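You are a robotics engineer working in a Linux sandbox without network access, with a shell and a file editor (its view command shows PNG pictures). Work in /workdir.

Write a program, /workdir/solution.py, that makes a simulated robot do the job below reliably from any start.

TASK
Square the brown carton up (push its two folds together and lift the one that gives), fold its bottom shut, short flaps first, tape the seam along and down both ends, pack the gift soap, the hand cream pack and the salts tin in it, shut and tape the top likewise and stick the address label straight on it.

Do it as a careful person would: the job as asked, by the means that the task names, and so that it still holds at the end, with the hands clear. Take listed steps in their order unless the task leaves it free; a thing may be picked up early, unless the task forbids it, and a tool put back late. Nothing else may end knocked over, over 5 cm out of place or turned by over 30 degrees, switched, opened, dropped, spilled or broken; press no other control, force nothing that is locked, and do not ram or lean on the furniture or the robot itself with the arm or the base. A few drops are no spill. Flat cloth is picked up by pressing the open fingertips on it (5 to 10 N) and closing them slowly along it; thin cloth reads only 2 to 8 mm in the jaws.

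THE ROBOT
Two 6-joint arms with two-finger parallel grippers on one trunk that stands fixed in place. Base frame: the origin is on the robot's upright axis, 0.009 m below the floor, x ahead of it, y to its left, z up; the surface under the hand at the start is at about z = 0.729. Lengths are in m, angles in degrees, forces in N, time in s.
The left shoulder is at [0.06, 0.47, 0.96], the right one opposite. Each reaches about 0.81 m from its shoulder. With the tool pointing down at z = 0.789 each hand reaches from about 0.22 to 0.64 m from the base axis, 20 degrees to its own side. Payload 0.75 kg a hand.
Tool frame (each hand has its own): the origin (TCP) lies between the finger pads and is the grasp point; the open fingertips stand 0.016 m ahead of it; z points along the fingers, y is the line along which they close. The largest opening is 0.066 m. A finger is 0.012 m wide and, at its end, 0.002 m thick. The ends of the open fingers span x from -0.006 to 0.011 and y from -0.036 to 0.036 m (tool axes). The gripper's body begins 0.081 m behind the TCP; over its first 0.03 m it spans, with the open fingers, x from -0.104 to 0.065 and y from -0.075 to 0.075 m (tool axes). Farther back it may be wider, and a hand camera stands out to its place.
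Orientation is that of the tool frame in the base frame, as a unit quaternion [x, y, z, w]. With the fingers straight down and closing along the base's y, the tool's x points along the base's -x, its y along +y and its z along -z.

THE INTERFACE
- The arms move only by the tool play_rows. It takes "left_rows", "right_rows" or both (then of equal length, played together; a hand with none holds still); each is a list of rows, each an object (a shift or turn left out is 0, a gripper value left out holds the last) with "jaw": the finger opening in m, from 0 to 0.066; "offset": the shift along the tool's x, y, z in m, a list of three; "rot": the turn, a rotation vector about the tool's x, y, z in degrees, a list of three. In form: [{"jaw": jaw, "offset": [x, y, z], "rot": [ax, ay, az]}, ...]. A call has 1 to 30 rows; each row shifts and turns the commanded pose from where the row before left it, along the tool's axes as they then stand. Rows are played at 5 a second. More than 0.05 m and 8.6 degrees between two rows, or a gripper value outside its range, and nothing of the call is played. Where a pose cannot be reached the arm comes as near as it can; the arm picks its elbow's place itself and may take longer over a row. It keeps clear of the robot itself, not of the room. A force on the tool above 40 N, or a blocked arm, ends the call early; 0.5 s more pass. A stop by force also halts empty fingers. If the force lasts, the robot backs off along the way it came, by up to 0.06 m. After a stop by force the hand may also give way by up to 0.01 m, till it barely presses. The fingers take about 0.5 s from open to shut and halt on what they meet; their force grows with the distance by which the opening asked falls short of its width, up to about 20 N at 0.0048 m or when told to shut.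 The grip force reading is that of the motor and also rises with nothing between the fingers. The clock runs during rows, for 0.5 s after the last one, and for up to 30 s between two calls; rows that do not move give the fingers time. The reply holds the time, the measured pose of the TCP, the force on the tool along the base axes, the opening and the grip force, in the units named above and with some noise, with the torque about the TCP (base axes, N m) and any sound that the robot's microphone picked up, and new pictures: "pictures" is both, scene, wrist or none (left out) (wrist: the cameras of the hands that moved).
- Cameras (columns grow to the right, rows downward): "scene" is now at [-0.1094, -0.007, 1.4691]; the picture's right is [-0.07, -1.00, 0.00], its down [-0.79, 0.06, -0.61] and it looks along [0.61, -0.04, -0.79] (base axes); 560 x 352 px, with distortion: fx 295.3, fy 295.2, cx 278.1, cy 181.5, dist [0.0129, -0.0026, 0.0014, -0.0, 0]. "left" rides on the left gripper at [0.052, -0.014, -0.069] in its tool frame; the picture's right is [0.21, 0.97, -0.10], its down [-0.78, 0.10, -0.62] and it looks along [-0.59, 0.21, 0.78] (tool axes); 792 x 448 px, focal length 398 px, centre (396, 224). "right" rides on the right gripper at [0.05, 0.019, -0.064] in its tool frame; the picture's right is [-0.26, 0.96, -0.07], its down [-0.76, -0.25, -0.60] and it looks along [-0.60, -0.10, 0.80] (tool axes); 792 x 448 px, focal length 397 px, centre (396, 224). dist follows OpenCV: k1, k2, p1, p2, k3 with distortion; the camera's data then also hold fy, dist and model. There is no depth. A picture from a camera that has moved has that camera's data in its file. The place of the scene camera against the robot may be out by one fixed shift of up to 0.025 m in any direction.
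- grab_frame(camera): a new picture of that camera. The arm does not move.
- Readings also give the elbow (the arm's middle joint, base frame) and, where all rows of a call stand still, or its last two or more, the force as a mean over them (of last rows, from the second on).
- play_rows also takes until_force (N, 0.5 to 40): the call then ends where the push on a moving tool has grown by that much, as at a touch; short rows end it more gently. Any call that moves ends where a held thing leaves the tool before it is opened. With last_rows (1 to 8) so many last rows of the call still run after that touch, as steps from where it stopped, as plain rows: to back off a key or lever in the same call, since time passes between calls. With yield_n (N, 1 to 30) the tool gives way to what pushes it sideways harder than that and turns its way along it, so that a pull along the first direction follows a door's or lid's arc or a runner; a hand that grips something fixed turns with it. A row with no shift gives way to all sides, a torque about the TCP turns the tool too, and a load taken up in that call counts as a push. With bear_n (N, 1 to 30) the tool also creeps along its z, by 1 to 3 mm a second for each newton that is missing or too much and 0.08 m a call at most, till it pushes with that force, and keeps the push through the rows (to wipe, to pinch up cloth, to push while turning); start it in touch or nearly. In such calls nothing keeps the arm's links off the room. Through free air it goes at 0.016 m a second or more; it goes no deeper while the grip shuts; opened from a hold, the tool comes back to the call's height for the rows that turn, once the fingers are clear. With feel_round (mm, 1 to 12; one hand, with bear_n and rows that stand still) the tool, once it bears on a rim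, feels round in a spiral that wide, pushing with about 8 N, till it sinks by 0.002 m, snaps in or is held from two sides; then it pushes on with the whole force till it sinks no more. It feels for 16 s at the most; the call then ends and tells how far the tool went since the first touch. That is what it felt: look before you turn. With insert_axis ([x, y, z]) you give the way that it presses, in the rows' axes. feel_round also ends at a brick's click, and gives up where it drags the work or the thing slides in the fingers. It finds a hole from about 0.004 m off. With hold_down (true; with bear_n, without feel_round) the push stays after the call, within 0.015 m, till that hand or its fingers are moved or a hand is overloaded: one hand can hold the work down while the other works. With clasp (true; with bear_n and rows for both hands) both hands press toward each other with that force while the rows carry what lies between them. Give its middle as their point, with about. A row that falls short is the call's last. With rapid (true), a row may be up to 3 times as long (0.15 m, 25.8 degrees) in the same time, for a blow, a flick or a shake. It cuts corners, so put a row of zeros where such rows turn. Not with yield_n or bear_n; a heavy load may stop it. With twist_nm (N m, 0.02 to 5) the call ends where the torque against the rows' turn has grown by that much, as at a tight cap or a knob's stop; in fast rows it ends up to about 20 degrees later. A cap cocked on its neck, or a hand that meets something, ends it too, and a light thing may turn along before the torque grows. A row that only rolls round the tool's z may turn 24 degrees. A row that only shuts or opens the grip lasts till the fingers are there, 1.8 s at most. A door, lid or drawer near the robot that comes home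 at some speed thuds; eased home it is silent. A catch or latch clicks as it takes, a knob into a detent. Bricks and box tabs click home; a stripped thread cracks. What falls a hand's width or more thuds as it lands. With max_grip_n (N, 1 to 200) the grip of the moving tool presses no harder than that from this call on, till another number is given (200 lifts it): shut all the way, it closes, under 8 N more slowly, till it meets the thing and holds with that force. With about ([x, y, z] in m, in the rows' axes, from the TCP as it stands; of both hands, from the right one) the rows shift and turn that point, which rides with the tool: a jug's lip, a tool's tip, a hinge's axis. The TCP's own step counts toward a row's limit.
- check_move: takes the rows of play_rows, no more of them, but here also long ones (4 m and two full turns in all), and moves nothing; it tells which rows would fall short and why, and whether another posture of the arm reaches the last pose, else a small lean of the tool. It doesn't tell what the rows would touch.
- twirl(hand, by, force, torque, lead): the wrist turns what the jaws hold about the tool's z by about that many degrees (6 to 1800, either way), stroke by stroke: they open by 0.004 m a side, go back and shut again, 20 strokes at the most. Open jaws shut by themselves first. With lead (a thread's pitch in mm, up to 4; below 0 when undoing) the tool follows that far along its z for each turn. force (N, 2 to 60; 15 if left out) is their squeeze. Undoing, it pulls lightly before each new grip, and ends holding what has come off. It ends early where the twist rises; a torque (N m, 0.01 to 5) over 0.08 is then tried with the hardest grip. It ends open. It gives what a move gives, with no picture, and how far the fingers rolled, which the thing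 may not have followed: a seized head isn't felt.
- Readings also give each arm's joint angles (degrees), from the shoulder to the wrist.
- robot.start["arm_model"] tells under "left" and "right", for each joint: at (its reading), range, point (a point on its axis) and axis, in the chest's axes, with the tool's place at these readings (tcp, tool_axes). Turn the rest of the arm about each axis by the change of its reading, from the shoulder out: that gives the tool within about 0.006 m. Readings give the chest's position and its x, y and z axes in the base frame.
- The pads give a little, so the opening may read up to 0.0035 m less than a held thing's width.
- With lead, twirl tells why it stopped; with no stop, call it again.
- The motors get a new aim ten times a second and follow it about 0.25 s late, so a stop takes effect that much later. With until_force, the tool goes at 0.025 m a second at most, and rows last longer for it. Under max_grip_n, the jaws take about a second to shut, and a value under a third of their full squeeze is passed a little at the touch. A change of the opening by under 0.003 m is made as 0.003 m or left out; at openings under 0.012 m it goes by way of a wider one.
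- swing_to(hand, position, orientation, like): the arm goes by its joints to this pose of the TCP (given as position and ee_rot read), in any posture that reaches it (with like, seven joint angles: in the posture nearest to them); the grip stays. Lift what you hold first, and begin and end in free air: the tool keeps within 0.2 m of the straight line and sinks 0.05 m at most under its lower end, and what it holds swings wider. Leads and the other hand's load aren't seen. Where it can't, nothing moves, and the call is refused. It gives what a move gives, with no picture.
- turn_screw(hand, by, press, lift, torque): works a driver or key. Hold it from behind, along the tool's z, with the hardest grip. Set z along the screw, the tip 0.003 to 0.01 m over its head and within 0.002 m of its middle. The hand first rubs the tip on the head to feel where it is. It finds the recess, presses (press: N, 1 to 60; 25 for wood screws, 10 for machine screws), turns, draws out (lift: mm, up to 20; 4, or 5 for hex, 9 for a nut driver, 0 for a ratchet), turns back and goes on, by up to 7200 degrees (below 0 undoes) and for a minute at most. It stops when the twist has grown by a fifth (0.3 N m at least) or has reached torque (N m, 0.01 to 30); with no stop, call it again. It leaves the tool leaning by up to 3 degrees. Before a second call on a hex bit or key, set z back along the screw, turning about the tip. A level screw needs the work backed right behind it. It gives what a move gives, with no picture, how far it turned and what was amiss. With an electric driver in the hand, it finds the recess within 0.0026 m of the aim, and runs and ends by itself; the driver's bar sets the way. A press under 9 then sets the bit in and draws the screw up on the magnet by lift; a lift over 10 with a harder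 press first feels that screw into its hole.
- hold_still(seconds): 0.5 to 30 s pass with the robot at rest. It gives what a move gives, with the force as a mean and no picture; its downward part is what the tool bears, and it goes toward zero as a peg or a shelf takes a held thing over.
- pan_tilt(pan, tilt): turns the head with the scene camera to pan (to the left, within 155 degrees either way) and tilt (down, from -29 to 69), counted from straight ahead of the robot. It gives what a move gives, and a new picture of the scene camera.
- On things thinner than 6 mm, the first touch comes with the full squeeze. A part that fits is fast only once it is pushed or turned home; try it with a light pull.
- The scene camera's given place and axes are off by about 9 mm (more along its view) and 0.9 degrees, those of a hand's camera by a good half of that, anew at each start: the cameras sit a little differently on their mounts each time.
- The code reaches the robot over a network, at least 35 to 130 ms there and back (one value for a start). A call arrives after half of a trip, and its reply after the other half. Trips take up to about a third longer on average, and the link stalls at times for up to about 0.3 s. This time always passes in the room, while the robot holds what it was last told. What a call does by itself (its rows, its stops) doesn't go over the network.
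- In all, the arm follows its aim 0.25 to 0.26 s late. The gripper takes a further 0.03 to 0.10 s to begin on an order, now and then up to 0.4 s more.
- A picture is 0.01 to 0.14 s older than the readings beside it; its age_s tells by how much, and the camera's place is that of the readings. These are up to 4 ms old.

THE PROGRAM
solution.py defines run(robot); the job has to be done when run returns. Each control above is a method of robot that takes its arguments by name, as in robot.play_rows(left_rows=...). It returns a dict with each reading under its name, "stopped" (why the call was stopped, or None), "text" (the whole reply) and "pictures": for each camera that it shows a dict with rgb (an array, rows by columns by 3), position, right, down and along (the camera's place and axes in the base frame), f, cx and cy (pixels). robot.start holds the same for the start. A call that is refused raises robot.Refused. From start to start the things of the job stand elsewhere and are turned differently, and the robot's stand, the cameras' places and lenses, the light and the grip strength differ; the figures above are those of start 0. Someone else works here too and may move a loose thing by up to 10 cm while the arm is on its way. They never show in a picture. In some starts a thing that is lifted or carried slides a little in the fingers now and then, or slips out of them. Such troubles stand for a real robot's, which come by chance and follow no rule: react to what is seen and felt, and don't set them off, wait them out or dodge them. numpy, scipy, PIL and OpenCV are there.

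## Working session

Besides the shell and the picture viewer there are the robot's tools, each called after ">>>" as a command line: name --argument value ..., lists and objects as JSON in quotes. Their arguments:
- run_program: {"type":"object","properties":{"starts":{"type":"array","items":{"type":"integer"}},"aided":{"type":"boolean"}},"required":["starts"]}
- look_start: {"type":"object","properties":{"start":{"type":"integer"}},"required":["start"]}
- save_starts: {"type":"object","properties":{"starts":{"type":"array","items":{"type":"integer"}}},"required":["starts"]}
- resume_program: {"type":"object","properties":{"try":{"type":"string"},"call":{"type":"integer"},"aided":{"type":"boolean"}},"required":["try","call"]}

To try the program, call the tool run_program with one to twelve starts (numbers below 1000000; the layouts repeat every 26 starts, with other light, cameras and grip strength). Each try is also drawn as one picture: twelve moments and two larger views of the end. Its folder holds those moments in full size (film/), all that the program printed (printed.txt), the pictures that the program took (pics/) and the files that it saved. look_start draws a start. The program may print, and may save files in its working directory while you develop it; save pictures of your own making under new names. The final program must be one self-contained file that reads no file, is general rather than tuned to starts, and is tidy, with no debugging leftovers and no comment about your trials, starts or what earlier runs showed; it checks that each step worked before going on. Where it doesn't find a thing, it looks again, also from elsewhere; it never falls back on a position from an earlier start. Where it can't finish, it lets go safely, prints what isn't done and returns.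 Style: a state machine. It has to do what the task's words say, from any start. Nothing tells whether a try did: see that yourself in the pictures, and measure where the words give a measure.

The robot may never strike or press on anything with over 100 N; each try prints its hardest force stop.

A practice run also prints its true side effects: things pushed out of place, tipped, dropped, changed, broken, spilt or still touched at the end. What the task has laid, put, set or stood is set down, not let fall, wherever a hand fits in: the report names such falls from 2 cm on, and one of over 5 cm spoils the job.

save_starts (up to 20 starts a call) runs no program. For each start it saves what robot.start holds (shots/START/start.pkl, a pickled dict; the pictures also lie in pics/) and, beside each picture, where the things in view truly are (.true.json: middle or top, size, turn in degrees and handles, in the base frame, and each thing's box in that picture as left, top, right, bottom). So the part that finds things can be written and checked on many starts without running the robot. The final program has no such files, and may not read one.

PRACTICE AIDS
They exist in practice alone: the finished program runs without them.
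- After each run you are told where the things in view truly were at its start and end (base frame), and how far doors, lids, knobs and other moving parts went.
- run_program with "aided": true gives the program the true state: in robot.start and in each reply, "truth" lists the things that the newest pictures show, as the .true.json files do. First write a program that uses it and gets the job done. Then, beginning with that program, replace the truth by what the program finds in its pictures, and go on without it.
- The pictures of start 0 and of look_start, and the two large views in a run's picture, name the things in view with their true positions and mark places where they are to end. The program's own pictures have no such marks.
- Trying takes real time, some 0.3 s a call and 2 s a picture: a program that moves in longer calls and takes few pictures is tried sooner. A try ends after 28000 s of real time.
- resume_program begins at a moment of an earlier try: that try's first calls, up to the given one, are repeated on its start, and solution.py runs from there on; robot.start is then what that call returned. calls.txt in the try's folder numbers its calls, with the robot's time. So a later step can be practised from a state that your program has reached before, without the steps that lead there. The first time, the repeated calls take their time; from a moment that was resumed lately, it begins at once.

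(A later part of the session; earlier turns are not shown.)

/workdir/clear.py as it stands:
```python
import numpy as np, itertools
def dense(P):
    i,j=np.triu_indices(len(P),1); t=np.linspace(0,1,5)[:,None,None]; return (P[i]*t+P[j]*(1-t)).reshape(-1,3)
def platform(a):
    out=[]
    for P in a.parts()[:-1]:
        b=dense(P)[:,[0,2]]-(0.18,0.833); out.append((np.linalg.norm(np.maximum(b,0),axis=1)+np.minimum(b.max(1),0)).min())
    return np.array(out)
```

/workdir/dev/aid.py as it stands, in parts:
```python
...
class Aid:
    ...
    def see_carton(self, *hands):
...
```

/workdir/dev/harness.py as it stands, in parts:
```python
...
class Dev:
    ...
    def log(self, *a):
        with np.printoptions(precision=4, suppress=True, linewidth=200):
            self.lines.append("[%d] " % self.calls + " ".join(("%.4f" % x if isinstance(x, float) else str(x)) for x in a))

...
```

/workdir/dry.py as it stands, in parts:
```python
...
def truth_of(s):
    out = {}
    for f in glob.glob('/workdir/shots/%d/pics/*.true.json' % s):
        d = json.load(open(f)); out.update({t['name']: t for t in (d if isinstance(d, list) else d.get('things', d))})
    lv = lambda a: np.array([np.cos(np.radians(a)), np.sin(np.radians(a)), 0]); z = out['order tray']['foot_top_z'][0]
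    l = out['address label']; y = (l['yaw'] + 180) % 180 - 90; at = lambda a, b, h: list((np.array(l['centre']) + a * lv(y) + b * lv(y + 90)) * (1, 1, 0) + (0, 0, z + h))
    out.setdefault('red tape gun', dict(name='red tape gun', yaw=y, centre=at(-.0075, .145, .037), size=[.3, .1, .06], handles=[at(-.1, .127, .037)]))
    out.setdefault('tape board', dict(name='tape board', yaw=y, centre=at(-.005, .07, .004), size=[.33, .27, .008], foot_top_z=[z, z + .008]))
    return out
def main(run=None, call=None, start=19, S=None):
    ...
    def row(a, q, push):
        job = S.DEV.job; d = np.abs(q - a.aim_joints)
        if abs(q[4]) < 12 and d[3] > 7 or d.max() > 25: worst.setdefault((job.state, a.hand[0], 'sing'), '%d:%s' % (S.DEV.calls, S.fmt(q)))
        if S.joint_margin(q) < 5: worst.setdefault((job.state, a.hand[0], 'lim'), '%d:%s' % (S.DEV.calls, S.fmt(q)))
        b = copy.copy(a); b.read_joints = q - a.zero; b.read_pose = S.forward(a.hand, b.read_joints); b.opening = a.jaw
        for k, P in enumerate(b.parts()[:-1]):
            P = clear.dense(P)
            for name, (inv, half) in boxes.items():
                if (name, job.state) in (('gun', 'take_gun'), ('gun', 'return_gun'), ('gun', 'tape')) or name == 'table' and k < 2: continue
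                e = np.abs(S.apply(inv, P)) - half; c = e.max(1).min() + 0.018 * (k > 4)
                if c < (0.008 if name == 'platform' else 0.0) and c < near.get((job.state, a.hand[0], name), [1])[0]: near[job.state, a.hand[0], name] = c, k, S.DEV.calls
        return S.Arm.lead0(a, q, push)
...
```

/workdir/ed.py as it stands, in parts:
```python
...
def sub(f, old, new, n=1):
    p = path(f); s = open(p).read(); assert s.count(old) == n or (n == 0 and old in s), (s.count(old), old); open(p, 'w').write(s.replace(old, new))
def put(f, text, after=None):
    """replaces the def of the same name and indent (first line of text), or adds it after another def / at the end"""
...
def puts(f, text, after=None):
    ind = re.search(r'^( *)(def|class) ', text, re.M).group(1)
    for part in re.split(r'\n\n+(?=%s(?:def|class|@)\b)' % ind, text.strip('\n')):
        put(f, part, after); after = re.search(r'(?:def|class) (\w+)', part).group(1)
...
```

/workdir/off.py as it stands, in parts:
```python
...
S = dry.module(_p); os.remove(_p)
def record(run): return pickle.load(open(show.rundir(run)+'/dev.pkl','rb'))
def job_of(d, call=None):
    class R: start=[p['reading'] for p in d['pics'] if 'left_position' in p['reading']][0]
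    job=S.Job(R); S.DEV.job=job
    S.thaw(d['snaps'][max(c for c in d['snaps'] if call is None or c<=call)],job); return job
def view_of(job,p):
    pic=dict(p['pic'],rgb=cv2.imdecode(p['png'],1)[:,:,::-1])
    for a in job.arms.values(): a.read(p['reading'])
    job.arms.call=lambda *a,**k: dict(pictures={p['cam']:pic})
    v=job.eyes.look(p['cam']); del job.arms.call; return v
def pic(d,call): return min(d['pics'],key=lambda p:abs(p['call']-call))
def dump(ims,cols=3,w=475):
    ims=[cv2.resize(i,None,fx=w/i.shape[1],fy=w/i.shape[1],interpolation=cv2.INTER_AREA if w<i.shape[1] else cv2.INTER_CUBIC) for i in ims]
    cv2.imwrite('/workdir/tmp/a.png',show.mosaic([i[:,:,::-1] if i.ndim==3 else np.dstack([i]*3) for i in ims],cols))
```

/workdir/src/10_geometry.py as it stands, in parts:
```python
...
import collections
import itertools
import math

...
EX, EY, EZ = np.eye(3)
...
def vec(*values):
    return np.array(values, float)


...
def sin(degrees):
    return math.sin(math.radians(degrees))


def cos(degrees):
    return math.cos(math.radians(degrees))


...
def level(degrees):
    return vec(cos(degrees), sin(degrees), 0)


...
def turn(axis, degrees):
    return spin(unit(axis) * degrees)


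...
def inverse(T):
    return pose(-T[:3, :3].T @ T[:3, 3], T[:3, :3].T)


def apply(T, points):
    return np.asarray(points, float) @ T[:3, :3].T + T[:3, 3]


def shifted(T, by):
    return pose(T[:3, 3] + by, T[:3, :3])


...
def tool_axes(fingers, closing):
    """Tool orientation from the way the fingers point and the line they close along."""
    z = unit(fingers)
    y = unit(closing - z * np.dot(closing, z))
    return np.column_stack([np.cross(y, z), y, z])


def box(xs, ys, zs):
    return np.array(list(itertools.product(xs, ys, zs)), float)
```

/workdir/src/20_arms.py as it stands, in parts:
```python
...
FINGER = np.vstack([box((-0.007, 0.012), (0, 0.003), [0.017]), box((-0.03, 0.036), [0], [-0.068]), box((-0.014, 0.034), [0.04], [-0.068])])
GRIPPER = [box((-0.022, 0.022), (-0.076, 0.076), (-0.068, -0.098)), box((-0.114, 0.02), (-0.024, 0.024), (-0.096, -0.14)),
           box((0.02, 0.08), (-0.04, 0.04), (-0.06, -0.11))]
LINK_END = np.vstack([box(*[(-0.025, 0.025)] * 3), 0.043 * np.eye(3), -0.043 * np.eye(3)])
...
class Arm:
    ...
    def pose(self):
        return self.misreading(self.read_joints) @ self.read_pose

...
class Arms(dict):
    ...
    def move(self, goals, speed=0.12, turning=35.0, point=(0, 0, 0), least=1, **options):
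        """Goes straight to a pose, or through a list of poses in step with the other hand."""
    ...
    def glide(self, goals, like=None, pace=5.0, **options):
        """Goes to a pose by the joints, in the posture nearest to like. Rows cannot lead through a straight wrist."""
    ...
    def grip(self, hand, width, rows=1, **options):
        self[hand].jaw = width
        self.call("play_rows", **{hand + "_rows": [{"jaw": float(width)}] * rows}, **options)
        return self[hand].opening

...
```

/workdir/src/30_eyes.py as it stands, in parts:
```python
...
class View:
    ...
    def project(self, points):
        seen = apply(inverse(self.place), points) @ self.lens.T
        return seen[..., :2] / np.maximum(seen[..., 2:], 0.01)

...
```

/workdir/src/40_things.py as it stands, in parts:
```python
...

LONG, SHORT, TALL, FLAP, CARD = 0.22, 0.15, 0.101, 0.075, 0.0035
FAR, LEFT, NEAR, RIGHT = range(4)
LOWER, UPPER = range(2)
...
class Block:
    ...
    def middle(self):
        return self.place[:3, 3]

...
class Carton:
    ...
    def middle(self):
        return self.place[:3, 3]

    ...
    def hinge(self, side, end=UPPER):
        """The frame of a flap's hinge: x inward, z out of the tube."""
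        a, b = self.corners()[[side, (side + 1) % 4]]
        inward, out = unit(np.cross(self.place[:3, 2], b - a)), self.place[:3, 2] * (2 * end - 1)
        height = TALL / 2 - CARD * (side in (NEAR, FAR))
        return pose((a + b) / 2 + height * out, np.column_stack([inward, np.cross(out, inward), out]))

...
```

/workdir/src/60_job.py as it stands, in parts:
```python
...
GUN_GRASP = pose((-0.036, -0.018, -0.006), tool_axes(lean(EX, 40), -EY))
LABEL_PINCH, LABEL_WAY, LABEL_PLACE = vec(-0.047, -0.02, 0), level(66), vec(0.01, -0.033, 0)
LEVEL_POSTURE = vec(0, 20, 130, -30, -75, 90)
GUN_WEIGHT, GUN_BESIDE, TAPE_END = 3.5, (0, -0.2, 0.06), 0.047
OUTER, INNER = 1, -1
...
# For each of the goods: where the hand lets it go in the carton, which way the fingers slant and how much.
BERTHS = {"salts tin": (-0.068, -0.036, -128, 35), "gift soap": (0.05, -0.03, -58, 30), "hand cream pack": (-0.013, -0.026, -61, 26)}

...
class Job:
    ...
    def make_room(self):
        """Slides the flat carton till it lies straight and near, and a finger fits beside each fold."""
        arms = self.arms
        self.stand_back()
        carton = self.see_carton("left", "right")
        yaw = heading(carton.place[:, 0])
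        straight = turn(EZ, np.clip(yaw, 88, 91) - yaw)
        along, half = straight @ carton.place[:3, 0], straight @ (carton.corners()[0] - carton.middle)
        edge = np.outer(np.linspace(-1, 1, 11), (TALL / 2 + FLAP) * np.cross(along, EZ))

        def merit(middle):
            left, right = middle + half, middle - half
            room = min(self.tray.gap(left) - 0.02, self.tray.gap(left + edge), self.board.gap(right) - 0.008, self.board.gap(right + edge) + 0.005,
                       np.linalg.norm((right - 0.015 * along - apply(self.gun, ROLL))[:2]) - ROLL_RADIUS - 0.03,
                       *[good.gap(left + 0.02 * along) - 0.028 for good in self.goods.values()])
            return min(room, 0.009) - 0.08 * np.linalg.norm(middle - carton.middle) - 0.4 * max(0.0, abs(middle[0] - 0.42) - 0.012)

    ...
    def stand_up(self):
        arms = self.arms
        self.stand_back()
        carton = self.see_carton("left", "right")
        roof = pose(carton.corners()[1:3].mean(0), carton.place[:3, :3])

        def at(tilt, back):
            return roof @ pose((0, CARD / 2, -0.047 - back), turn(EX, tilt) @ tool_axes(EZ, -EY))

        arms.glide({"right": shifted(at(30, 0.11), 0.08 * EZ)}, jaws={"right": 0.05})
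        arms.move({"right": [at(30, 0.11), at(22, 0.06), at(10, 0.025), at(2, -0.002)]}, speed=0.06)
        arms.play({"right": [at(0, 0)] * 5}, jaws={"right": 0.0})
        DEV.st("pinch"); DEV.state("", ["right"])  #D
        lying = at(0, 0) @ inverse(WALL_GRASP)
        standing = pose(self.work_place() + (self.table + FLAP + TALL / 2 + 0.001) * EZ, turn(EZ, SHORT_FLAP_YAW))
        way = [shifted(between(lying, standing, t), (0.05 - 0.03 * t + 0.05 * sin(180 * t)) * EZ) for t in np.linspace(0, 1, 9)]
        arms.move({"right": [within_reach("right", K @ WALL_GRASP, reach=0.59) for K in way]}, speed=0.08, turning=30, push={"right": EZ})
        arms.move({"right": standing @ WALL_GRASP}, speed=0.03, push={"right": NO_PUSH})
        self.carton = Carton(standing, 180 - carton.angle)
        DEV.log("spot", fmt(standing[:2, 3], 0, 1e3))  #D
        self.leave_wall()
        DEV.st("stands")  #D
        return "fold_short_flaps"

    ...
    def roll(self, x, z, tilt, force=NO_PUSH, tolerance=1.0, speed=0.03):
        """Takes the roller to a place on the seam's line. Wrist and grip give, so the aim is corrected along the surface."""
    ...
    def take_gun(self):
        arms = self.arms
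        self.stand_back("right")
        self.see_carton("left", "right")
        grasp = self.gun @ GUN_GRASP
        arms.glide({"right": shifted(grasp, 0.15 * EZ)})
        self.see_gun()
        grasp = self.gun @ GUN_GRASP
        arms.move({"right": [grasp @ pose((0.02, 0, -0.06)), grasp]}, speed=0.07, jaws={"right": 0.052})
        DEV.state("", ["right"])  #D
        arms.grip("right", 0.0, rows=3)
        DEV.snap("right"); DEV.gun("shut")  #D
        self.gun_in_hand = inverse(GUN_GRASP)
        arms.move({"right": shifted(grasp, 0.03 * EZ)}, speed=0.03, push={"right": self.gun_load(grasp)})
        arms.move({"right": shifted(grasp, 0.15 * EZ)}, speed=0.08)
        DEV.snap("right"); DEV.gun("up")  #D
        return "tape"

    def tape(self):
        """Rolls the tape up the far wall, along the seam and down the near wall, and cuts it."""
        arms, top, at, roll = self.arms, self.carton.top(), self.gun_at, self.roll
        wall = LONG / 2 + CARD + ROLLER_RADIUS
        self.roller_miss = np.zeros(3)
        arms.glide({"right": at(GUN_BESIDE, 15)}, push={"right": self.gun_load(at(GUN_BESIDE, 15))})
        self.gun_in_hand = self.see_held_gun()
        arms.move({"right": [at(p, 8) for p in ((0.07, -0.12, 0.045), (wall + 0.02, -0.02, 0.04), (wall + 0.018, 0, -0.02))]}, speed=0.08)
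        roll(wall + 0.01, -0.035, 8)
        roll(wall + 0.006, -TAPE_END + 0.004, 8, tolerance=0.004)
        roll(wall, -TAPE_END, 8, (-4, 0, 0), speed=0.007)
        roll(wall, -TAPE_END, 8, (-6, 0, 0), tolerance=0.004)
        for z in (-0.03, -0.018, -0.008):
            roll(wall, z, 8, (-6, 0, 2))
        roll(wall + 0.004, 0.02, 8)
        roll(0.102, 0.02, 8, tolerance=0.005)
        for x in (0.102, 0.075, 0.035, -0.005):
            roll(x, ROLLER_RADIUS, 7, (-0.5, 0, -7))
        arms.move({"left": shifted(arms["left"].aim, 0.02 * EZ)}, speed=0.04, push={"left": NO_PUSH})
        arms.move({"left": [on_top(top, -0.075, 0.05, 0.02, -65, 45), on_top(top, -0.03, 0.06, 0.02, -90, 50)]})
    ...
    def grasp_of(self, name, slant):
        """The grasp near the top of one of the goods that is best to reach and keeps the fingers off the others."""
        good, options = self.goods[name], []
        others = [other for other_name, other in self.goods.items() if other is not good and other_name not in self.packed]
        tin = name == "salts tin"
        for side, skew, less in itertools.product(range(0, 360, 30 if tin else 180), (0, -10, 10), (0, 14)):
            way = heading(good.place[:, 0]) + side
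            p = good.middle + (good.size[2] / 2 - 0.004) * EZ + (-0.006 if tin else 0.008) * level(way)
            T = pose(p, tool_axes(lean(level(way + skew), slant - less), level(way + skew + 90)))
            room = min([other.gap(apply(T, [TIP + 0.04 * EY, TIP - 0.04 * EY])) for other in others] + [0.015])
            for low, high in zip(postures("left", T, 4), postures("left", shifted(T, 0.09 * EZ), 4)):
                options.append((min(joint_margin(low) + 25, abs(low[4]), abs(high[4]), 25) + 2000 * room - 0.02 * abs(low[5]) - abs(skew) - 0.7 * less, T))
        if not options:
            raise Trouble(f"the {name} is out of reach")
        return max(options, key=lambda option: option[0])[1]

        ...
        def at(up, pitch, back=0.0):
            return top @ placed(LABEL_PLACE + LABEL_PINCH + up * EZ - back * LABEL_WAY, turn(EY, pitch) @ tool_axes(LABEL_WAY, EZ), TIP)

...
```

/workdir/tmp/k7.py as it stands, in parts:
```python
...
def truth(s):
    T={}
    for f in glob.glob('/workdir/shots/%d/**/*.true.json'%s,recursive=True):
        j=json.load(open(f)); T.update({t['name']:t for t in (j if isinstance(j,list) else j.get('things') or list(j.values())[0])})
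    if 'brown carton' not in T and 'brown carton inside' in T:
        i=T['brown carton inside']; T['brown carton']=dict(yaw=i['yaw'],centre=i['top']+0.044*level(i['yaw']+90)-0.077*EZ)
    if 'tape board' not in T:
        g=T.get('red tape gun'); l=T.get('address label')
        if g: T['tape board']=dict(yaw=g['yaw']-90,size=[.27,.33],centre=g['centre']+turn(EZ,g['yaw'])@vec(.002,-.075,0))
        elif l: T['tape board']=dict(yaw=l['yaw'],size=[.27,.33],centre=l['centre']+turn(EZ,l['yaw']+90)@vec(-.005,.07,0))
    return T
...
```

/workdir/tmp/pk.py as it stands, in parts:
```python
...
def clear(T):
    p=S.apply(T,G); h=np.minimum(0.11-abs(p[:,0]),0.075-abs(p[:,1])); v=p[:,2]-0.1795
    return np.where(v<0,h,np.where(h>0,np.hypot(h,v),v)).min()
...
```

```bash
cd /workdir && ./py - <<'E'
from ed import *
sub(60,"level(66), vec(0.01","level(78), vec(0.01")
sub(60,"abs(middle[0] - 0.42) - 0.012)","abs(middle[0] - 0.43) - 0.01)")
sub(60,"pose((0.02, 0, -0.06))","pose((0.033, 0, -0.058))",2)
sub(20,"box((-0.114, 0.02), (-0.024, 0.024), (-0.096, -0.14))","box((-0.11, 0.02), (-0.024, 0.024), (-0.096, -0.13))")
sub(20,"box((0.02, 0.08), (-0.04","box((0.02, 0.072), (-0.04")
put(20,'''
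def trunk_gap(T):
    """How far the gripper's body is from the plate that the arms stand on."""
    return (apply(T, np.vstack(GRIPPER))[:, ::2] - (0.18, 0.835)).max(1).min()
''',after='joint_margin')
sub('dry.py',"c < (0.008 if name == 'platform' else 0.0)","c < (0.008 if name == 'platform' else -0.003)")
put(60,'''
    def slide_gun(self, goal):
        """Shifts the gun on its board, with the hand upright."""
        arms = self.arms
        start, end = (place @ pose((-0.055, -0.018, 0), tool_axes(-EZ, EY)) for place in (self.gun, goal))
        arms.glide({"right": shifted(start, 0.14 * EZ)}, jaws={"right": 0.055})
        arms.move({"right": start}, speed=0.07)
        arms.grip("right", 0.0, rows=3)
        arms.move({"right": [shifted(start, 0.004 * EZ), shifted(end, 0.004 * EZ), end]}, speed=0.02)
        arms.grip("right", 0.055, rows=2)
        arms.move({"right": shifted(end, 0.14 * EZ)}, speed=0.08)
        self.gun = goal
''',after='gun_at')
sub(60,'''        self.see_carton("left", "right")
        grasp = self.gun @ GUN_GRASP
''','''        self.see_carton("left", "right")
        if trunk_gap(self.gun @ GUN_GRASP) < 0.008:
            self.slide_gun(shifted(self.gun, (0.025 - trunk_gap(self.gun @ GUN_GRASP)) * EX))
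        grasp = self.gun @ GUN_GRASP
''')
sub(60,"for other in others] + [0.015])","for other in others] + [0.015, trunk_gap(T) - 0.01])")
E
./mk.py aid && ./py dry.py 23 16 5 17 | cut -c1-230 | head -30
```

```text
dry 16 588 None stand_up r platform 7(2)@57; take_gun r platform 2(3)@142; return_gun r platform 2(3)@219;
dry 23 604 None stand_up r platform 4(2)@57; take_gun r platform -24(3)@148; return_gun r platform -24(3)@225; take_label r platform -6(4)@529;
dry 17 589 None stand_up r platform 4(2)@57;
dry 5 590 None stand_up r platform 1(2)@57;
```

```bash
cd /workdir && ./lg 74:7 110 'roller' | sed -E 's/ slip [-0-9,]+//' | head -40; ./lg 74:7 60 'check_tape';./lg 74:3 60 'check_tape';./lg 74:15 60 'check_tape';./lg 74:20 60 'check_tape'
```

```text
213 shut roller 381,-150,-143 -0,0,-0 j22.0 
216 up roller 381,-157,-28 -2,10,-1 j22.0 
221 136,-35,8 f0,0 miss 0,0,0 roller 133,-1,-41 -2,10,-0 j22.0 
223 132,-43,8 f0,0 miss -2,-1,-4 roller 131,0,-44 -2,10,-0 j22.0 
225 126,-47,8 f-4,0 miss -2,-1,-5 roller 124,2,-50 -2,11,1 j22.0 
227 126,-47,8 f-6,0 miss -2,1,-8 roller 125,-3,-51 -2,10,3 j22.2 r
229 126,-47,8 f-6,0 miss -2,-1,-10 roller 125,2,-47 -2,10,5 j22.5 
231 126,-30,8 f-6,2 miss -2,0,-11 roller 126,1,-29 -2,10,5 j22.7 r
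233 126,-18,8 f-6,2 miss -2,1,-10 roller 124,2,-17 -2,10,5 j22.7 
235 126,-8,8 f-6,2 miss -2,3,-9 roller 124,-0,-8 -2,9,5 j22.7 r
237 130,20,8 f0,0 miss -2,2,-9 roller 130,-6,27 -2,10,-0 j22.0 r
239 102,20,8 f0,0 miss -2,-2,-4 roller 104,3,14 -2,10,0 j22.0 
241 102,20,8 f0,0 miss -0,-0,-9 roller 102,-3,16 -2,10,0 j22.0 
243 102,20,8 f0,0 miss -1,-2,-12 roller 100,1,21 -2,10,-0 j22.0 
245 102,12,7 f-0,-7 miss -2,-1,-11 roller 100,-4,12 -2,10,-0 j22.0 
247 75,12,7 f-0,-7 miss -3,-4,-11 roller 79,-1,12 -2,10,0 j22.0 r
249 35,12,7 f-0,-7 miss -0,-5,-11 roller 34,1,13 -2,10,-1 j22.0 rr
251 -5,12,7 f-0,-7 miss -1,-4,-11 roller -3,1,12 -2,10,-0 j22.0 r
259 -35,12,32 f-0,-7 miss 0,-4,-11 roller -44,-2,12 -2,10,0 j22.0 rr
261 -60,12,57 f-0,-7 miss -6,-5,-11 roller -61,-2,12 -2,9,0 j22.0 r
263 -85,12,57 f-0,-7 miss -7,-6,-11 roller -85,1,12 -2,9,0 j22.0 r
265 -102,12,57 f-0,-7 miss -7,-6,-11 roller -103,-1,12 -2,9,0 j22.0 r
267 -136,14,57 f0,0 miss -8,-6,-11 roller -130,3,26 -2,9,-0 j22.0 
269 -131,-10,57 f0,0 miss -4,-4,-3 roller -131,3,-5 -2,9,-1 j22.0 
271 -131,-10,57 f0,0 miss -4,-2,1 roller -129,3,-7 -2,9,-0 j22.0 
273 -131,-10,57 f0,0 miss -3,0,3 roller -128,2,-9 -2,9,0 j22.0 
275 -126,-8,57 f4,0 miss -1,1,3 roller -127,-2,-19 -2,9,-3 j22.2 
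277 -126,-12,57 f7,0 miss -1,0,-4 roller -125,-2,-19 -2,9,-6 j23.2 r
279 -126,-26,57 f7,0 miss -1,-2,-9 roller -127,3,-23 -2,10,-7 j23.2 
281 -126,-38,57 f7,0 miss -1,0,-7 roller -125,-1,-34 -2,9,-6 j23.2 
283 -126,-47,57 f7,0 miss -1,-0,-4 roller -127,0,-48 -2,9,-7 j23.2 r
285 -126,-43,45 f6,0 miss -1,0,-5 roller -127,2,-51 -2,10,-7 j23.2 snap
287 -146,-43,38 f0,0 miss -1,1,-10 roller -160,-1,-49 -2,10,-7 j23.2 
512 shut roller 386,-158,-67 -0,0,-0 j22.0 
515 up roller 385,-162,48 -2,10,-1 j22.0 
520 136,-35,8 f0,0 miss 0,0,0 roller 138,2,-30 -2,10,-0 j22.0 
522 132,-43,8 f0,0 miss 1,1,4 roller 132,2,-41 -2,10,-0 j22.0 
524 126,-47,8 f-4,0 miss 2,3,5 roller 126,0,-52 -2,10,1 j22.0 
526 126,-47,8 f-6,0 miss 2,3,2 roller 126,-1,-54 -2,10,4 j22.5 r
528 126,-47,8 f-6,0 miss 2,2,-3 roller 126,-1,-51 -2,10,4 j22.5 snapr
298 == check_tape t=442
595 == check_tape t=880
304 == check_tape t=445
603 == check_tape t=872
293 == check_tape t=437
594 == check_tape t=893
308 == check_tape t=468
613 == check_tape t=957
```

```bash
cd /workdir && ./py mos.py 74:7/302,304,305,599,601,602 74:3/308,310,311 74:20/617,619,620
```

```text
(no output)
```

View /workdir/tmp/a.png

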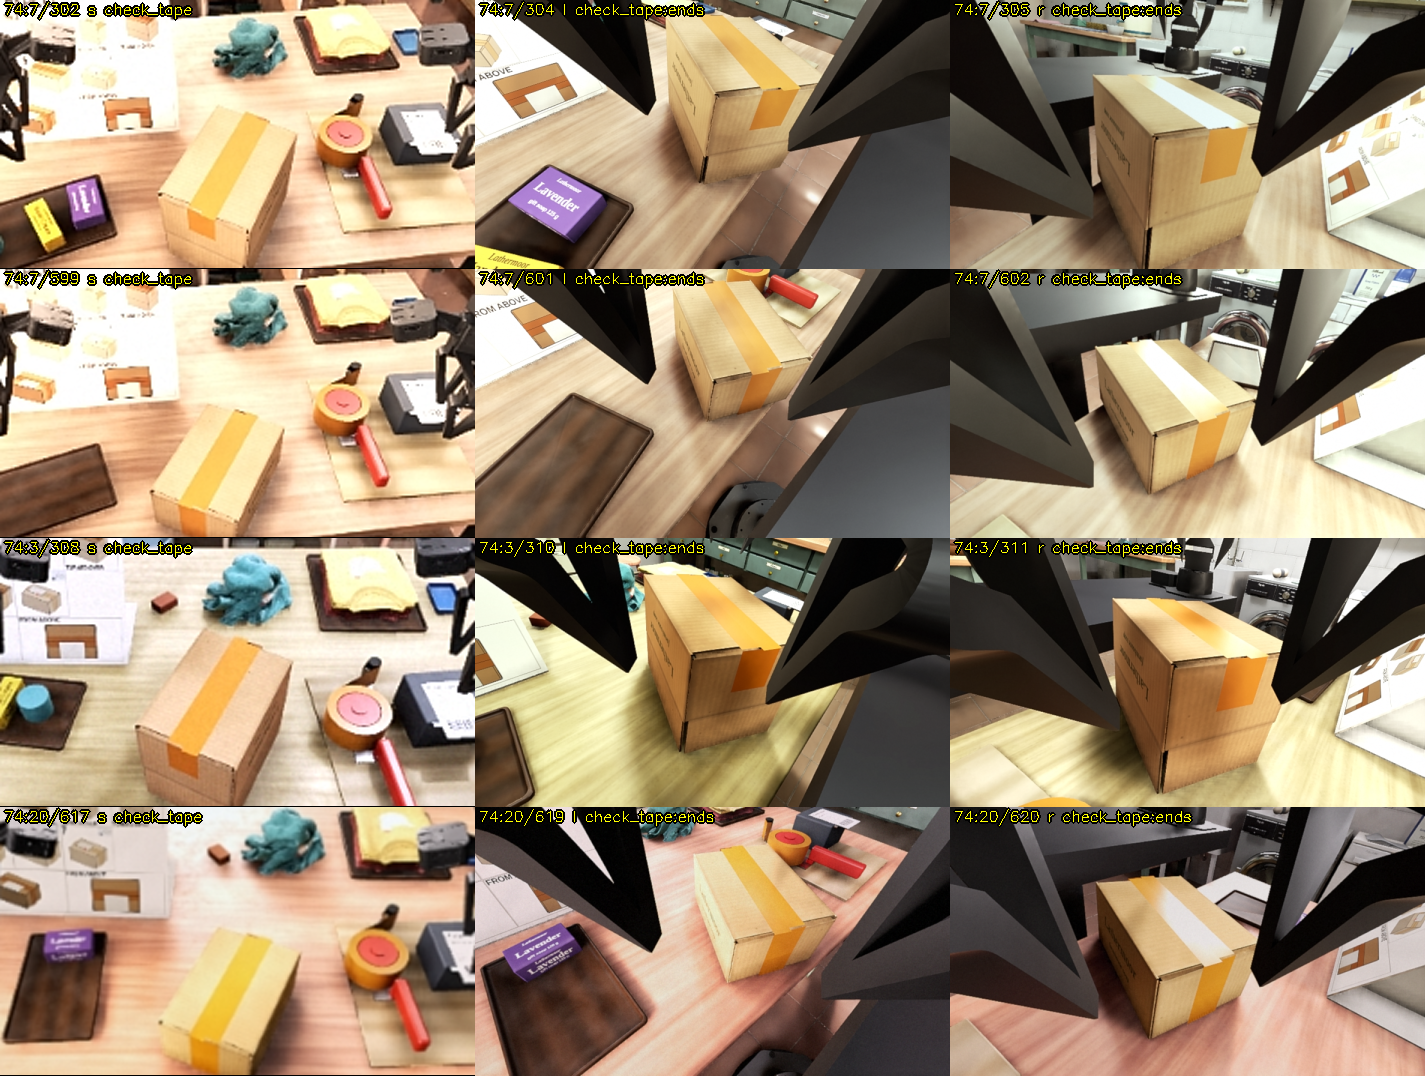

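>>> save_starts --starts '[41,67,46,29]'

```text
shots/41: start.pkl, pics/000_scene.true.json, pics/000_right.true.json, pics/000_left.true.json
shots/67: start.pkl, pics/000_scene.true.json, pics/000_right.true.json, pics/000_left.true.json
shots/46: start.pkl, pics/000_scene.true.json, pics/000_right.true.json, pics/000_left.true.json
shots/29: start.pkl, pics/000_scene.true.json, pics/000_right.true.json, pics/000_left.true.json
```

```bash
cd /workdir && ./py - <<'E'
from ed import *
sub(60,"[at(30, 0.11), at(22, 0.06), at(10, 0.025), at(2, -0.002)]","[at(30, 0.11), at(27, 0.06), at(19, 0.025), at(8, -0.002)]")
sub(60,"""        roll(wall + 0.01, -0.035, 8)
        roll(wall + 0.006, -TAPE_END + 0.004, 8, tolerance=0.004)
        roll(wall, -TAPE_END, 8, (-4, 0, 0), speed=0.007)
""","""        roll(wall + 0.01, -0.03, 8)
        roll(wall + 0.006, -0.038, 8, tolerance=0.004)
        roll(wall, -0.038, 8, (-4, 0, 0), speed=0.007)
        roll(wall, -0.04, 8, (-6, 0, 0))
""")
sub(60,"(0, -0.2, 0.06), 0.047","(0, -0.2, 0.06), 0.046")
import dry
G=("gift soap", "hand cream pack", "salts tin")
for s in (15,41,67,20,46):
    t=dry.truth_of(s); print(s,[(t[g]['centre'],t[g]['size'],t[g].get('tilt')) for g in G[:2]])
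print([(s,g[:4],dry.truth_of(s)[g]['tilt'],dry.truth_of(s)[g]['size']) for s in range(26) for g in G if dry.truth_of(s)[g].get('tilt')])
print({tuple(dry.truth_of(s)[g]['size']) for s in range(26) for g in ('order tray','address label','brown carton inside')})
E
./py mos.py 74:7/210 74:7/213 74:7/216 74:7/258 74:3/44,50 -c 2 -s 0.9
```

```text
15 [([0.403, 0.439, 0.748], [0.089, 0.055, 0.03], 0), ([0.458, 0.381, 0.751], [0.104, 0.037, 0.035], 0)]
41 [([0.403, 0.439, 0.748], [0.089, 0.055, 0.03], 0), ([0.458, 0.381, 0.751], [0.104, 0.037, 0.035], 0)]
67 [([0.403, 0.439, 0.748], [0.089, 0.055, 0.03], 0), ([0.458, 0.381, 0.751], [0.104, 0.037, 0.035], 0)]
20 [([0.548, 0.294, 0.734], [0.087, 0.054, 0.031], 0), ([0.461, 0.318, 0.734], [0.094, 0.034, 0.032], 0)]
46 [([0.548, 0.294, 0.734], [0.087, 0.054, 0.031], 0), ([0.461, 0.318, 0.734], [0.094, 0.034, 0.032], 0)]
[]
{(0.166, 0.279, 0.012), (0.165, 0.258, 0.013), (0.161, 0.258, 0.012), (0.158, 0.24, 0.011), (0.167, 0.269, 0.011), (0.171, 0.257, 0.011), (0.156, 0.261, 0.013), (0.157, 0.248, 0.012), (0.173, 0.246, 0.013), (0.171, 0.28, 0.012), (0.173, 0.252, 0.011), (0.158, 0.267, 0.011), (0.152, 0.248, 0.012), (0.149, 0.261, 0.013), (0.171, 0.267, 0.012), (0.15, 0.261, 0.012), (0.171, 0.259, 0.013), (0.154, 0.25, 0.013), (0.161, 0.274, 0.012), (0.17, 0.254, 0.012), (0.161, 0.265, 0.011), (0.15, 0.279, 0.012), (0.153, 0.257, 0.012), (0.164, 0.243, 0.011), (0.076, 0.114, 0.0), (0.153, 0.266, 0.012), (0.153, 0.244, 0.012), (0.208, 0.138)}
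```

View /workdir/tmp/a.png

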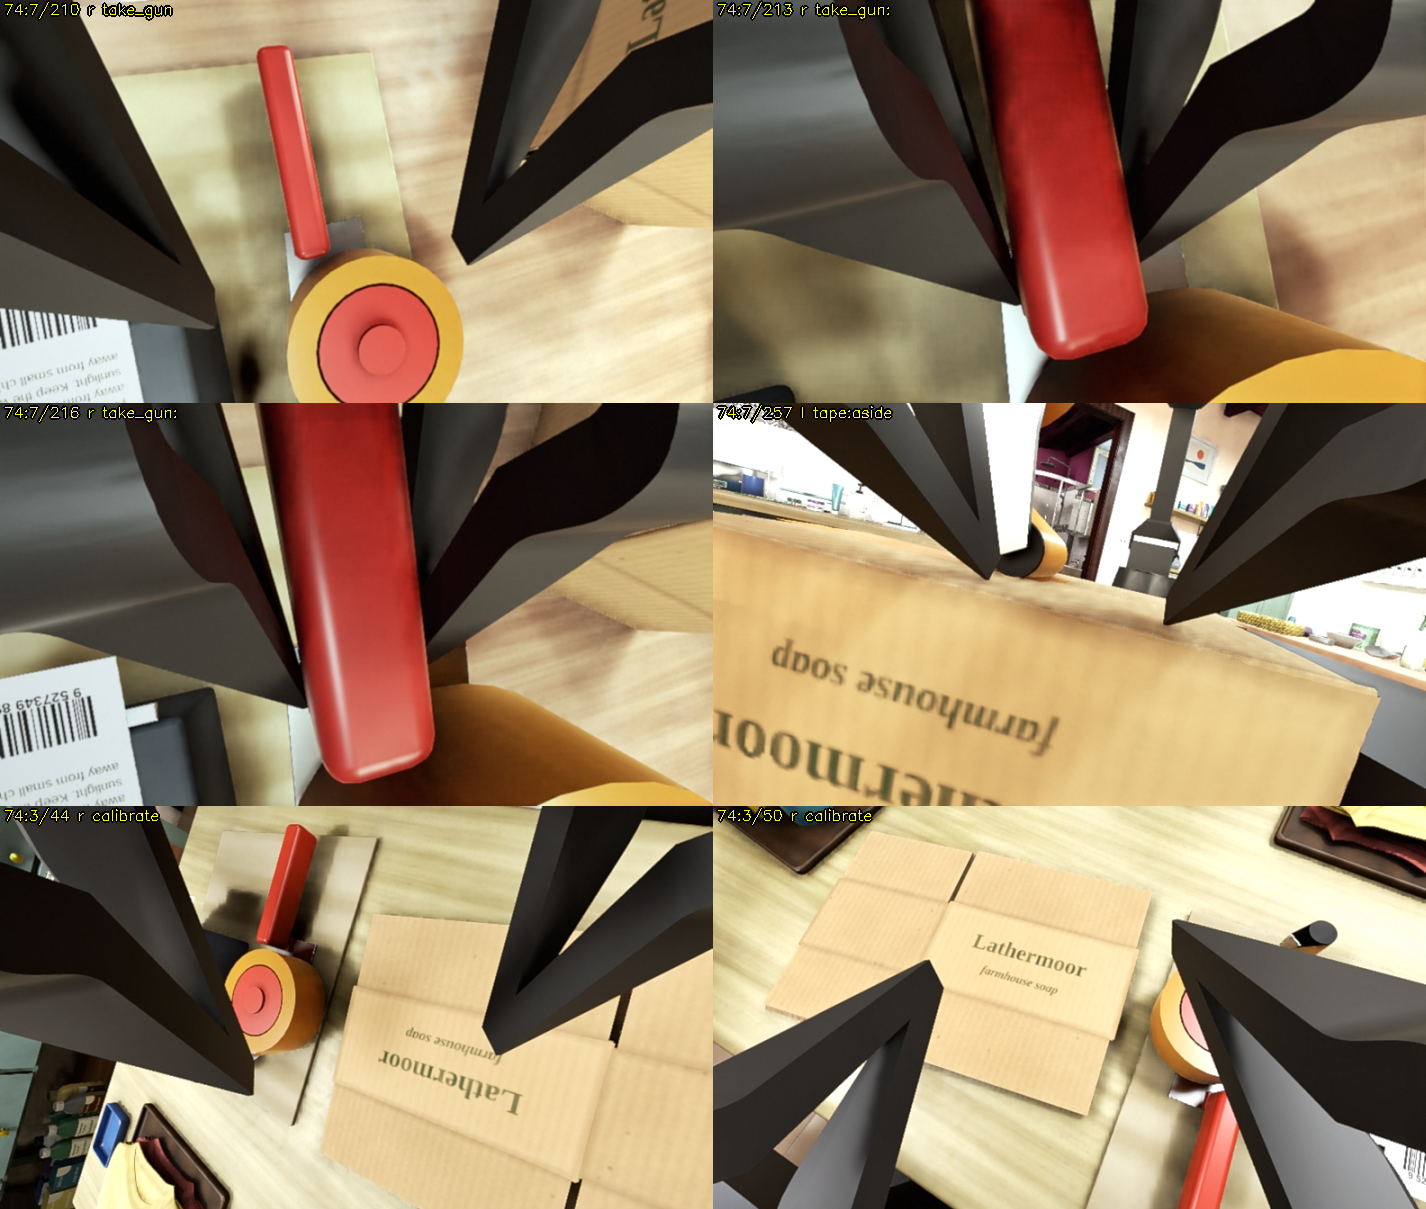

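```bash
cd /workdir && cat > src/35_fitting.py <<'E'
# ---------------------------------------------------------------- fitting shapes to pictures
# A shape is a list of prisms; a prism is its two end polygons, as an array of 2 x corners x 3.


def slab(T, xs, ys, zs):
    return apply(T, box(xs, ys, zs)[[[0, 4, 6, 2], [1, 5, 7, 3]]])


def drum(T, centre, radius, zs):
    around = np.linspace(0, 2 * math.pi, 24, endpoint=False)
    return apply(T, [np.c_[radius * np.cos(around), radius * np.sin(around), np.full(24, z)] + centre for z in zs])


def faces(prism):
    """The outward normals and offsets of a prism's sides and, last, its ends."""
    low, high = prism
    points = np.vstack([low, low[:1], high[:1]])
    normals = np.vstack([np.cross(np.roll(low, -1, 0) - low, high - low), (high - low)[:2]])
    normals *= np.sign(((points - prism.mean((0, 1))) * normals).sum(1, keepdims=True)) / np.linalg.norm(normals, axis=1, keepdims=True)
    return normals, (normals * points).sum(1)


def behind(shape, eye, points):
    """Which points the shape hides from the eye."""
    hidden = np.zeros(len(points), bool)
    for normals, offsets in map(faces, shape):
        rate = (points - eye) @ normals.T + 1e-12
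        crossing = (offsets - 0.0004 - normals @ eye) / rate
        hidden |= np.where(rate < 0, crossing, 0).max(1) < np.where(rate > 0, crossing, 1).min(1)
    return hidden


def edge_pieces(shape, view, length=12):
    """Cuts the shape's edges into pieces of so many pixels. Gives those in sight: two corner numbers, the share between them, its span."""
    eye, edges, first = view.place[:3, 3], [], 0
    for prism in shape:
        n, (normals, offsets) = prism.shape[1], faces(prism)
        k, front = np.arange(n), (normals @ eye > offsets)[:n]
        rim = np.c_[k, (k + 1) % n]
        edges.append(first + np.vstack([rim, rim + n, np.c_[k, k + n][(n == 4) | (front != np.roll(front, 1))]]))
        first += 2 * n
    edges, corners = np.vstack(edges), corners_of(shape)
    ends = corners[edges]
    size = np.linalg.norm(ends[:, 1] - ends[:, 0], axis=1)
    counts = np.minimum(np.ceil(np.linalg.norm(view.project(ends[:, 1]) - view.project(ends[:, 0]), axis=1) / length), 16).astype(int) * (size > 0.0045)
    a, b = np.repeat(edges, counts, 0).T
    span = 1 / np.repeat(counts, counts)[:, None]
    share = (np.arange(len(a)) - np.repeat(np.cumsum(counts) - counts, counts) + 0.5)[:, None] * span
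    points = corners[a] * (1 - share) + corners[b] * share
    seen = view.shows(points) & ~behind(shape, eye, points)
    return a[seen], b[seen], share[seen], span[seen]


def corners_of(shape):
    return np.vstack([prism.reshape(-1, 3) for prism in shape])


def edge_profiles(view, shape, changes, bins):
    """For each piece of edge: how the changes of the corners move it, and where across it the picture has edges.

    Both are in units of how far that piece may move."""
    a, b, share, span = edge_pieces(shape, view)
    if not len(a):
        return np.zeros((0, len(changes))), np.zeros((0, bins)), np.zeros(0)
    at = lambda corners, share: view.project(corners[..., a, :] * (1 - share) + corners[..., b, :] * share)
    corners = corners_of(shape)
    middle, along = at(corners, share), at(corners, share + span / 2) - at(corners, share - span / 2)
    across = along[:, ::-1] * (1, -1) / (np.linalg.norm(along, axis=1, keepdims=True) + 1e-9)
    motion = ((at(corners + 0.01 * changes, share) - middle) * across).sum(2).T / 0.01
    leeway = np.maximum(np.linalg.norm(motion, axis=1, keepdims=True), 5)
    line = middle[:, None] + np.linspace(-2.5, 2.5, bins)[:, None] * (leeway * across)[:, None]
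    pixels = (line + np.linspace(-0.4, 0.4, 5)[:, None, None, None] * along[:, None]).astype(np.float32)
    slope = sum(cv2.remap(image, part, None, cv2.INTER_LINEAR) * weight[:, None, None] for part in pixels for image, weight in zip(view.slopes, across.T / 5))
    power = (slope ** 2).sum(2)
    peaks = power / (power + FAINT_EDGE ** 2) * (power >= ndimage.maximum_filter1d(power, 3))
    return motion / leeway, peaks, leeway[:, 0]


def fit_shape(views, shape_of, guess, spread, scales=(1, 0.35, 0.1)):
    """Seeks the parameters, about so far from the guess, at which the shape's edges lie on those of the pictures.

    Gives them and the share of the edges that the pictures bear out."""
    random, x, spread, support = np.random.default_rng(0), vec(*guess), vec(*spread), 0.0
    for scale in scales:
        shape, bins = shape_of(x), 61 + int(100 * scale)
        changes = np.array([corners_of(shape_of(x + d)) - corners_of(shape) for d in np.diag(0.01 * spread)]) * 100 * scale
        motion, peaks, leeway = map(np.concatenate, zip(*[edge_profiles(view, shape, changes, bins) for view in views]))
        if len(peaks) < 12:
            return x, 0.0
        rows, per_unit = np.arange(len(peaks)) * bins, (bins - 1) / 5
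        best = np.vstack([0 * x, random.normal(0, 1, (1200, len(x))) * random.uniform(0.3, 1.1, (1200, 1))])
        for blur, stride in ((0.3, 0.4), (0.2, 0.2), (0.13, 0.1), (0.13, 0.03)):
            merit = ndimage.gaussian_filter1d(peaks, blur * per_unit) * blur * per_unit * 2.5
            merit = np.tanh(merit).ravel().astype(np.float32)
            for _ in range(3):
                steps = random.normal(0, stride, (200, len(x))) * random.choice([0, 1, 1, 3], (200, len(x)), p=[0.5, 0.2, 0.2, 0.1])
                tried = np.vstack([best, best[random.integers(0, 20, 200)] + steps])
                place = np.clip((tried @ motion.T + 2.5) * per_unit + 0.5, 0, bins - 1).astype(int)
                score = merit[rows + place].sum(1) - 0.002 * len(peaks) * (((x - guess) / spread + tried * scale) ** 2).sum(1)
                best = tried[np.argsort(-score)[:20]]
        x = x + best[0] * scale * spread
        miss = (np.linspace(-2.5, 2.5, bins) - (motion @ best[0])[:, None]) * leeway[:, None]
        support = (peaks * (np.abs(miss) < 1.5)).max(1).mean()
    return x, support


E
./py - <<'E'
from ed import *
sub(35,"as an array of 2 x corners x 3.\n","as an array of 2 x corners x 3.\n\nFAINT_EDGE = 0.035\n")
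sub(10,"import itertools\n","import functools\nimport itertools\n")
puts(30,'''
    def shows(self, points):
        """Which points are in the picture and not behind the robot."""
        pixels = self.project(points).astype(np.float32)
        hidden = cv2.remap(self.hidden, pixels[None], None, cv2.INTER_NEAREST, borderValue=1)[0]
        return (hidden == 0) & (apply(inverse(self.place), points)[:, 2] > 0.02)

    @functools.cached_property
    def slopes(self):
        """How brightness and two colour ratios change along the columns and along the rows."""
        logs = np.log(cv2.GaussianBlur(self.rgb.astype(np.float32), (0, 0), 0.7) + 25)
        channels = logs @ np.float32([[0.33, 0.33, 0.33], [2, -2, 0], [0.75, 0.75, -1.5]]).T
        return [cv2.Sobel(channels, -1, *order, scale=0.125) * (self.hidden == 0)[..., None] for order in ((1, 0), (0, 1))]
''',after='cover')
puts(40,'''
    def shape(self):
        parts = []
        for side in range(4):
            half = (SHORT, LONG)[side % 2] / 2
            hinges = [self.hinge(side, end) for end in (LOWER, UPPER)]
            parts.append(slab(hinges[UPPER], (-CARD, 0), (-half, half), (-np.linalg.norm((hinges[UPPER] - hinges[LOWER])[:3, 3]), 0)))
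            parts += [slab(hinge @ pose(R=turn(EY, fold)), (-CARD, 0), (SLOT - half, half - SLOT), (0, FLAP)) for hinge, fold in zip(hinges, self.flaps[:, side])]
        return parts
''',after='top')
sub(40,"LONG, SHORT, TALL, FLAP, CARD = 0.22, 0.15, 0.101, 0.075, 0.0035","LONG, SHORT, TALL, FLAP, CARD, SLOT = 0.22, 0.15, 0.101, 0.075, 0.0035, 0.004")
open('off.py','a').write('''
def draw(v,shape,col=(0,255,0),im=None,z=1):
    if im is None: im=cv2.resize(v.rgb,None,fx=z,fy=z,interpolation=cv2.INTER_CUBIC)
    z=im.shape[1]/v.rgb.shape[1]; a,b,t,sp=S.edge_pieces(shape,v); C=S.corners_of(shape)
    P=[(v.project(C[a]*(1-u)+C[b]*u)+0.5)*z-0.5 for u in (t-sp/4,t+sp/4)]
    for p,q in zip(*P): cv2.line(im,tuple((p*16).astype(int)),tuple((q*16).astype(int)),col,1,cv2.LINE_AA,4)
    return im
def crop(v,im,shape,m=0.1,asp=1.5):
    z=im.shape[1]/v.rgb.shape[1]; P=np.clip(v.project(S.corners_of(shape)),0,v.rgb.shape[1::-1])*z; c=(P.min(0)+P.max(0))/2; w=max(np.ptp(P[:,0]),np.ptp(P[:,1])*asp,20)*(1+m)
    return cv2.getRectSubPix(im,(int(w),int(w/asp)),tuple(np.round(c)))
def true_carton(job,p):
    C=S.true_carton(job.carton,p['truth'],p['fresh']); C.place=S.shifted(C.place,job.bias); return C
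''')
E
./py - <<'E'
from off import *
d=record('74:7')
print([(p['call'],p['tag']) for p in d['pics'] if p['cam']=='scene' and ':' not in p['tag']])
t=pic(d,71)['truth']
for k in t:
    if 'carton' in k: print(k[13:],t[k].get('size'),end='; ')
ims=[]
for c in (71,146,183):
    ps=[p for p in d['pics'] if p['cam']=='scene' and ':' not in p['tag']]; c=min(ps,key=lambda p:abs(p['call']-c))['call']
    job=job_of(d,c); C=true_carton(job,pic(d,c))
    for k in (2,1):
        v=view_of(job,pic(d,c-k)); ims.append(crop(v,draw(v,C.shape(),(0,0,255),z=3),C.shape()))
dump(ims,2,700)
E
```

```text
[(0, ''), (3, 'calibrate'), (4, 'calibrate'), (71, 'make_room'), (81, 'make_room'), (85, 'square_up'), (123, 'stand_up'), (138, 'fold_short_flaps'), (164, 'fold_long_flaps'), (176, 'fold_long_flaps'), (208, 'take_gun'), (302, 'check_tape'), (309, 'turn_over'), (336, 'pack'), (337, 'pack'), (367, 'pack'), (368, 'pack'), (396, 'pack'), (397, 'pack'), (425, 'fold_short_flaps'), (437, 'fold_short_flaps'), (464, 'fold_long_flaps'), (476, 'fold_long_flaps'), (507, 'take_gun'), (599, 'check_tape'), (603, 'take_label'), (619, 'lay_label')]
 [0.22, 0.101, 0.004]; inside [0.208, 0.138]; back bottom flap None; back wall None; front bottom flap None; left bottom flap None; left wall None; back top flap None; front top flap None; left top flap None; t [0.42, 0.193, 0.265]; right bottom flap None; right wall None; right top flap None; 
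```

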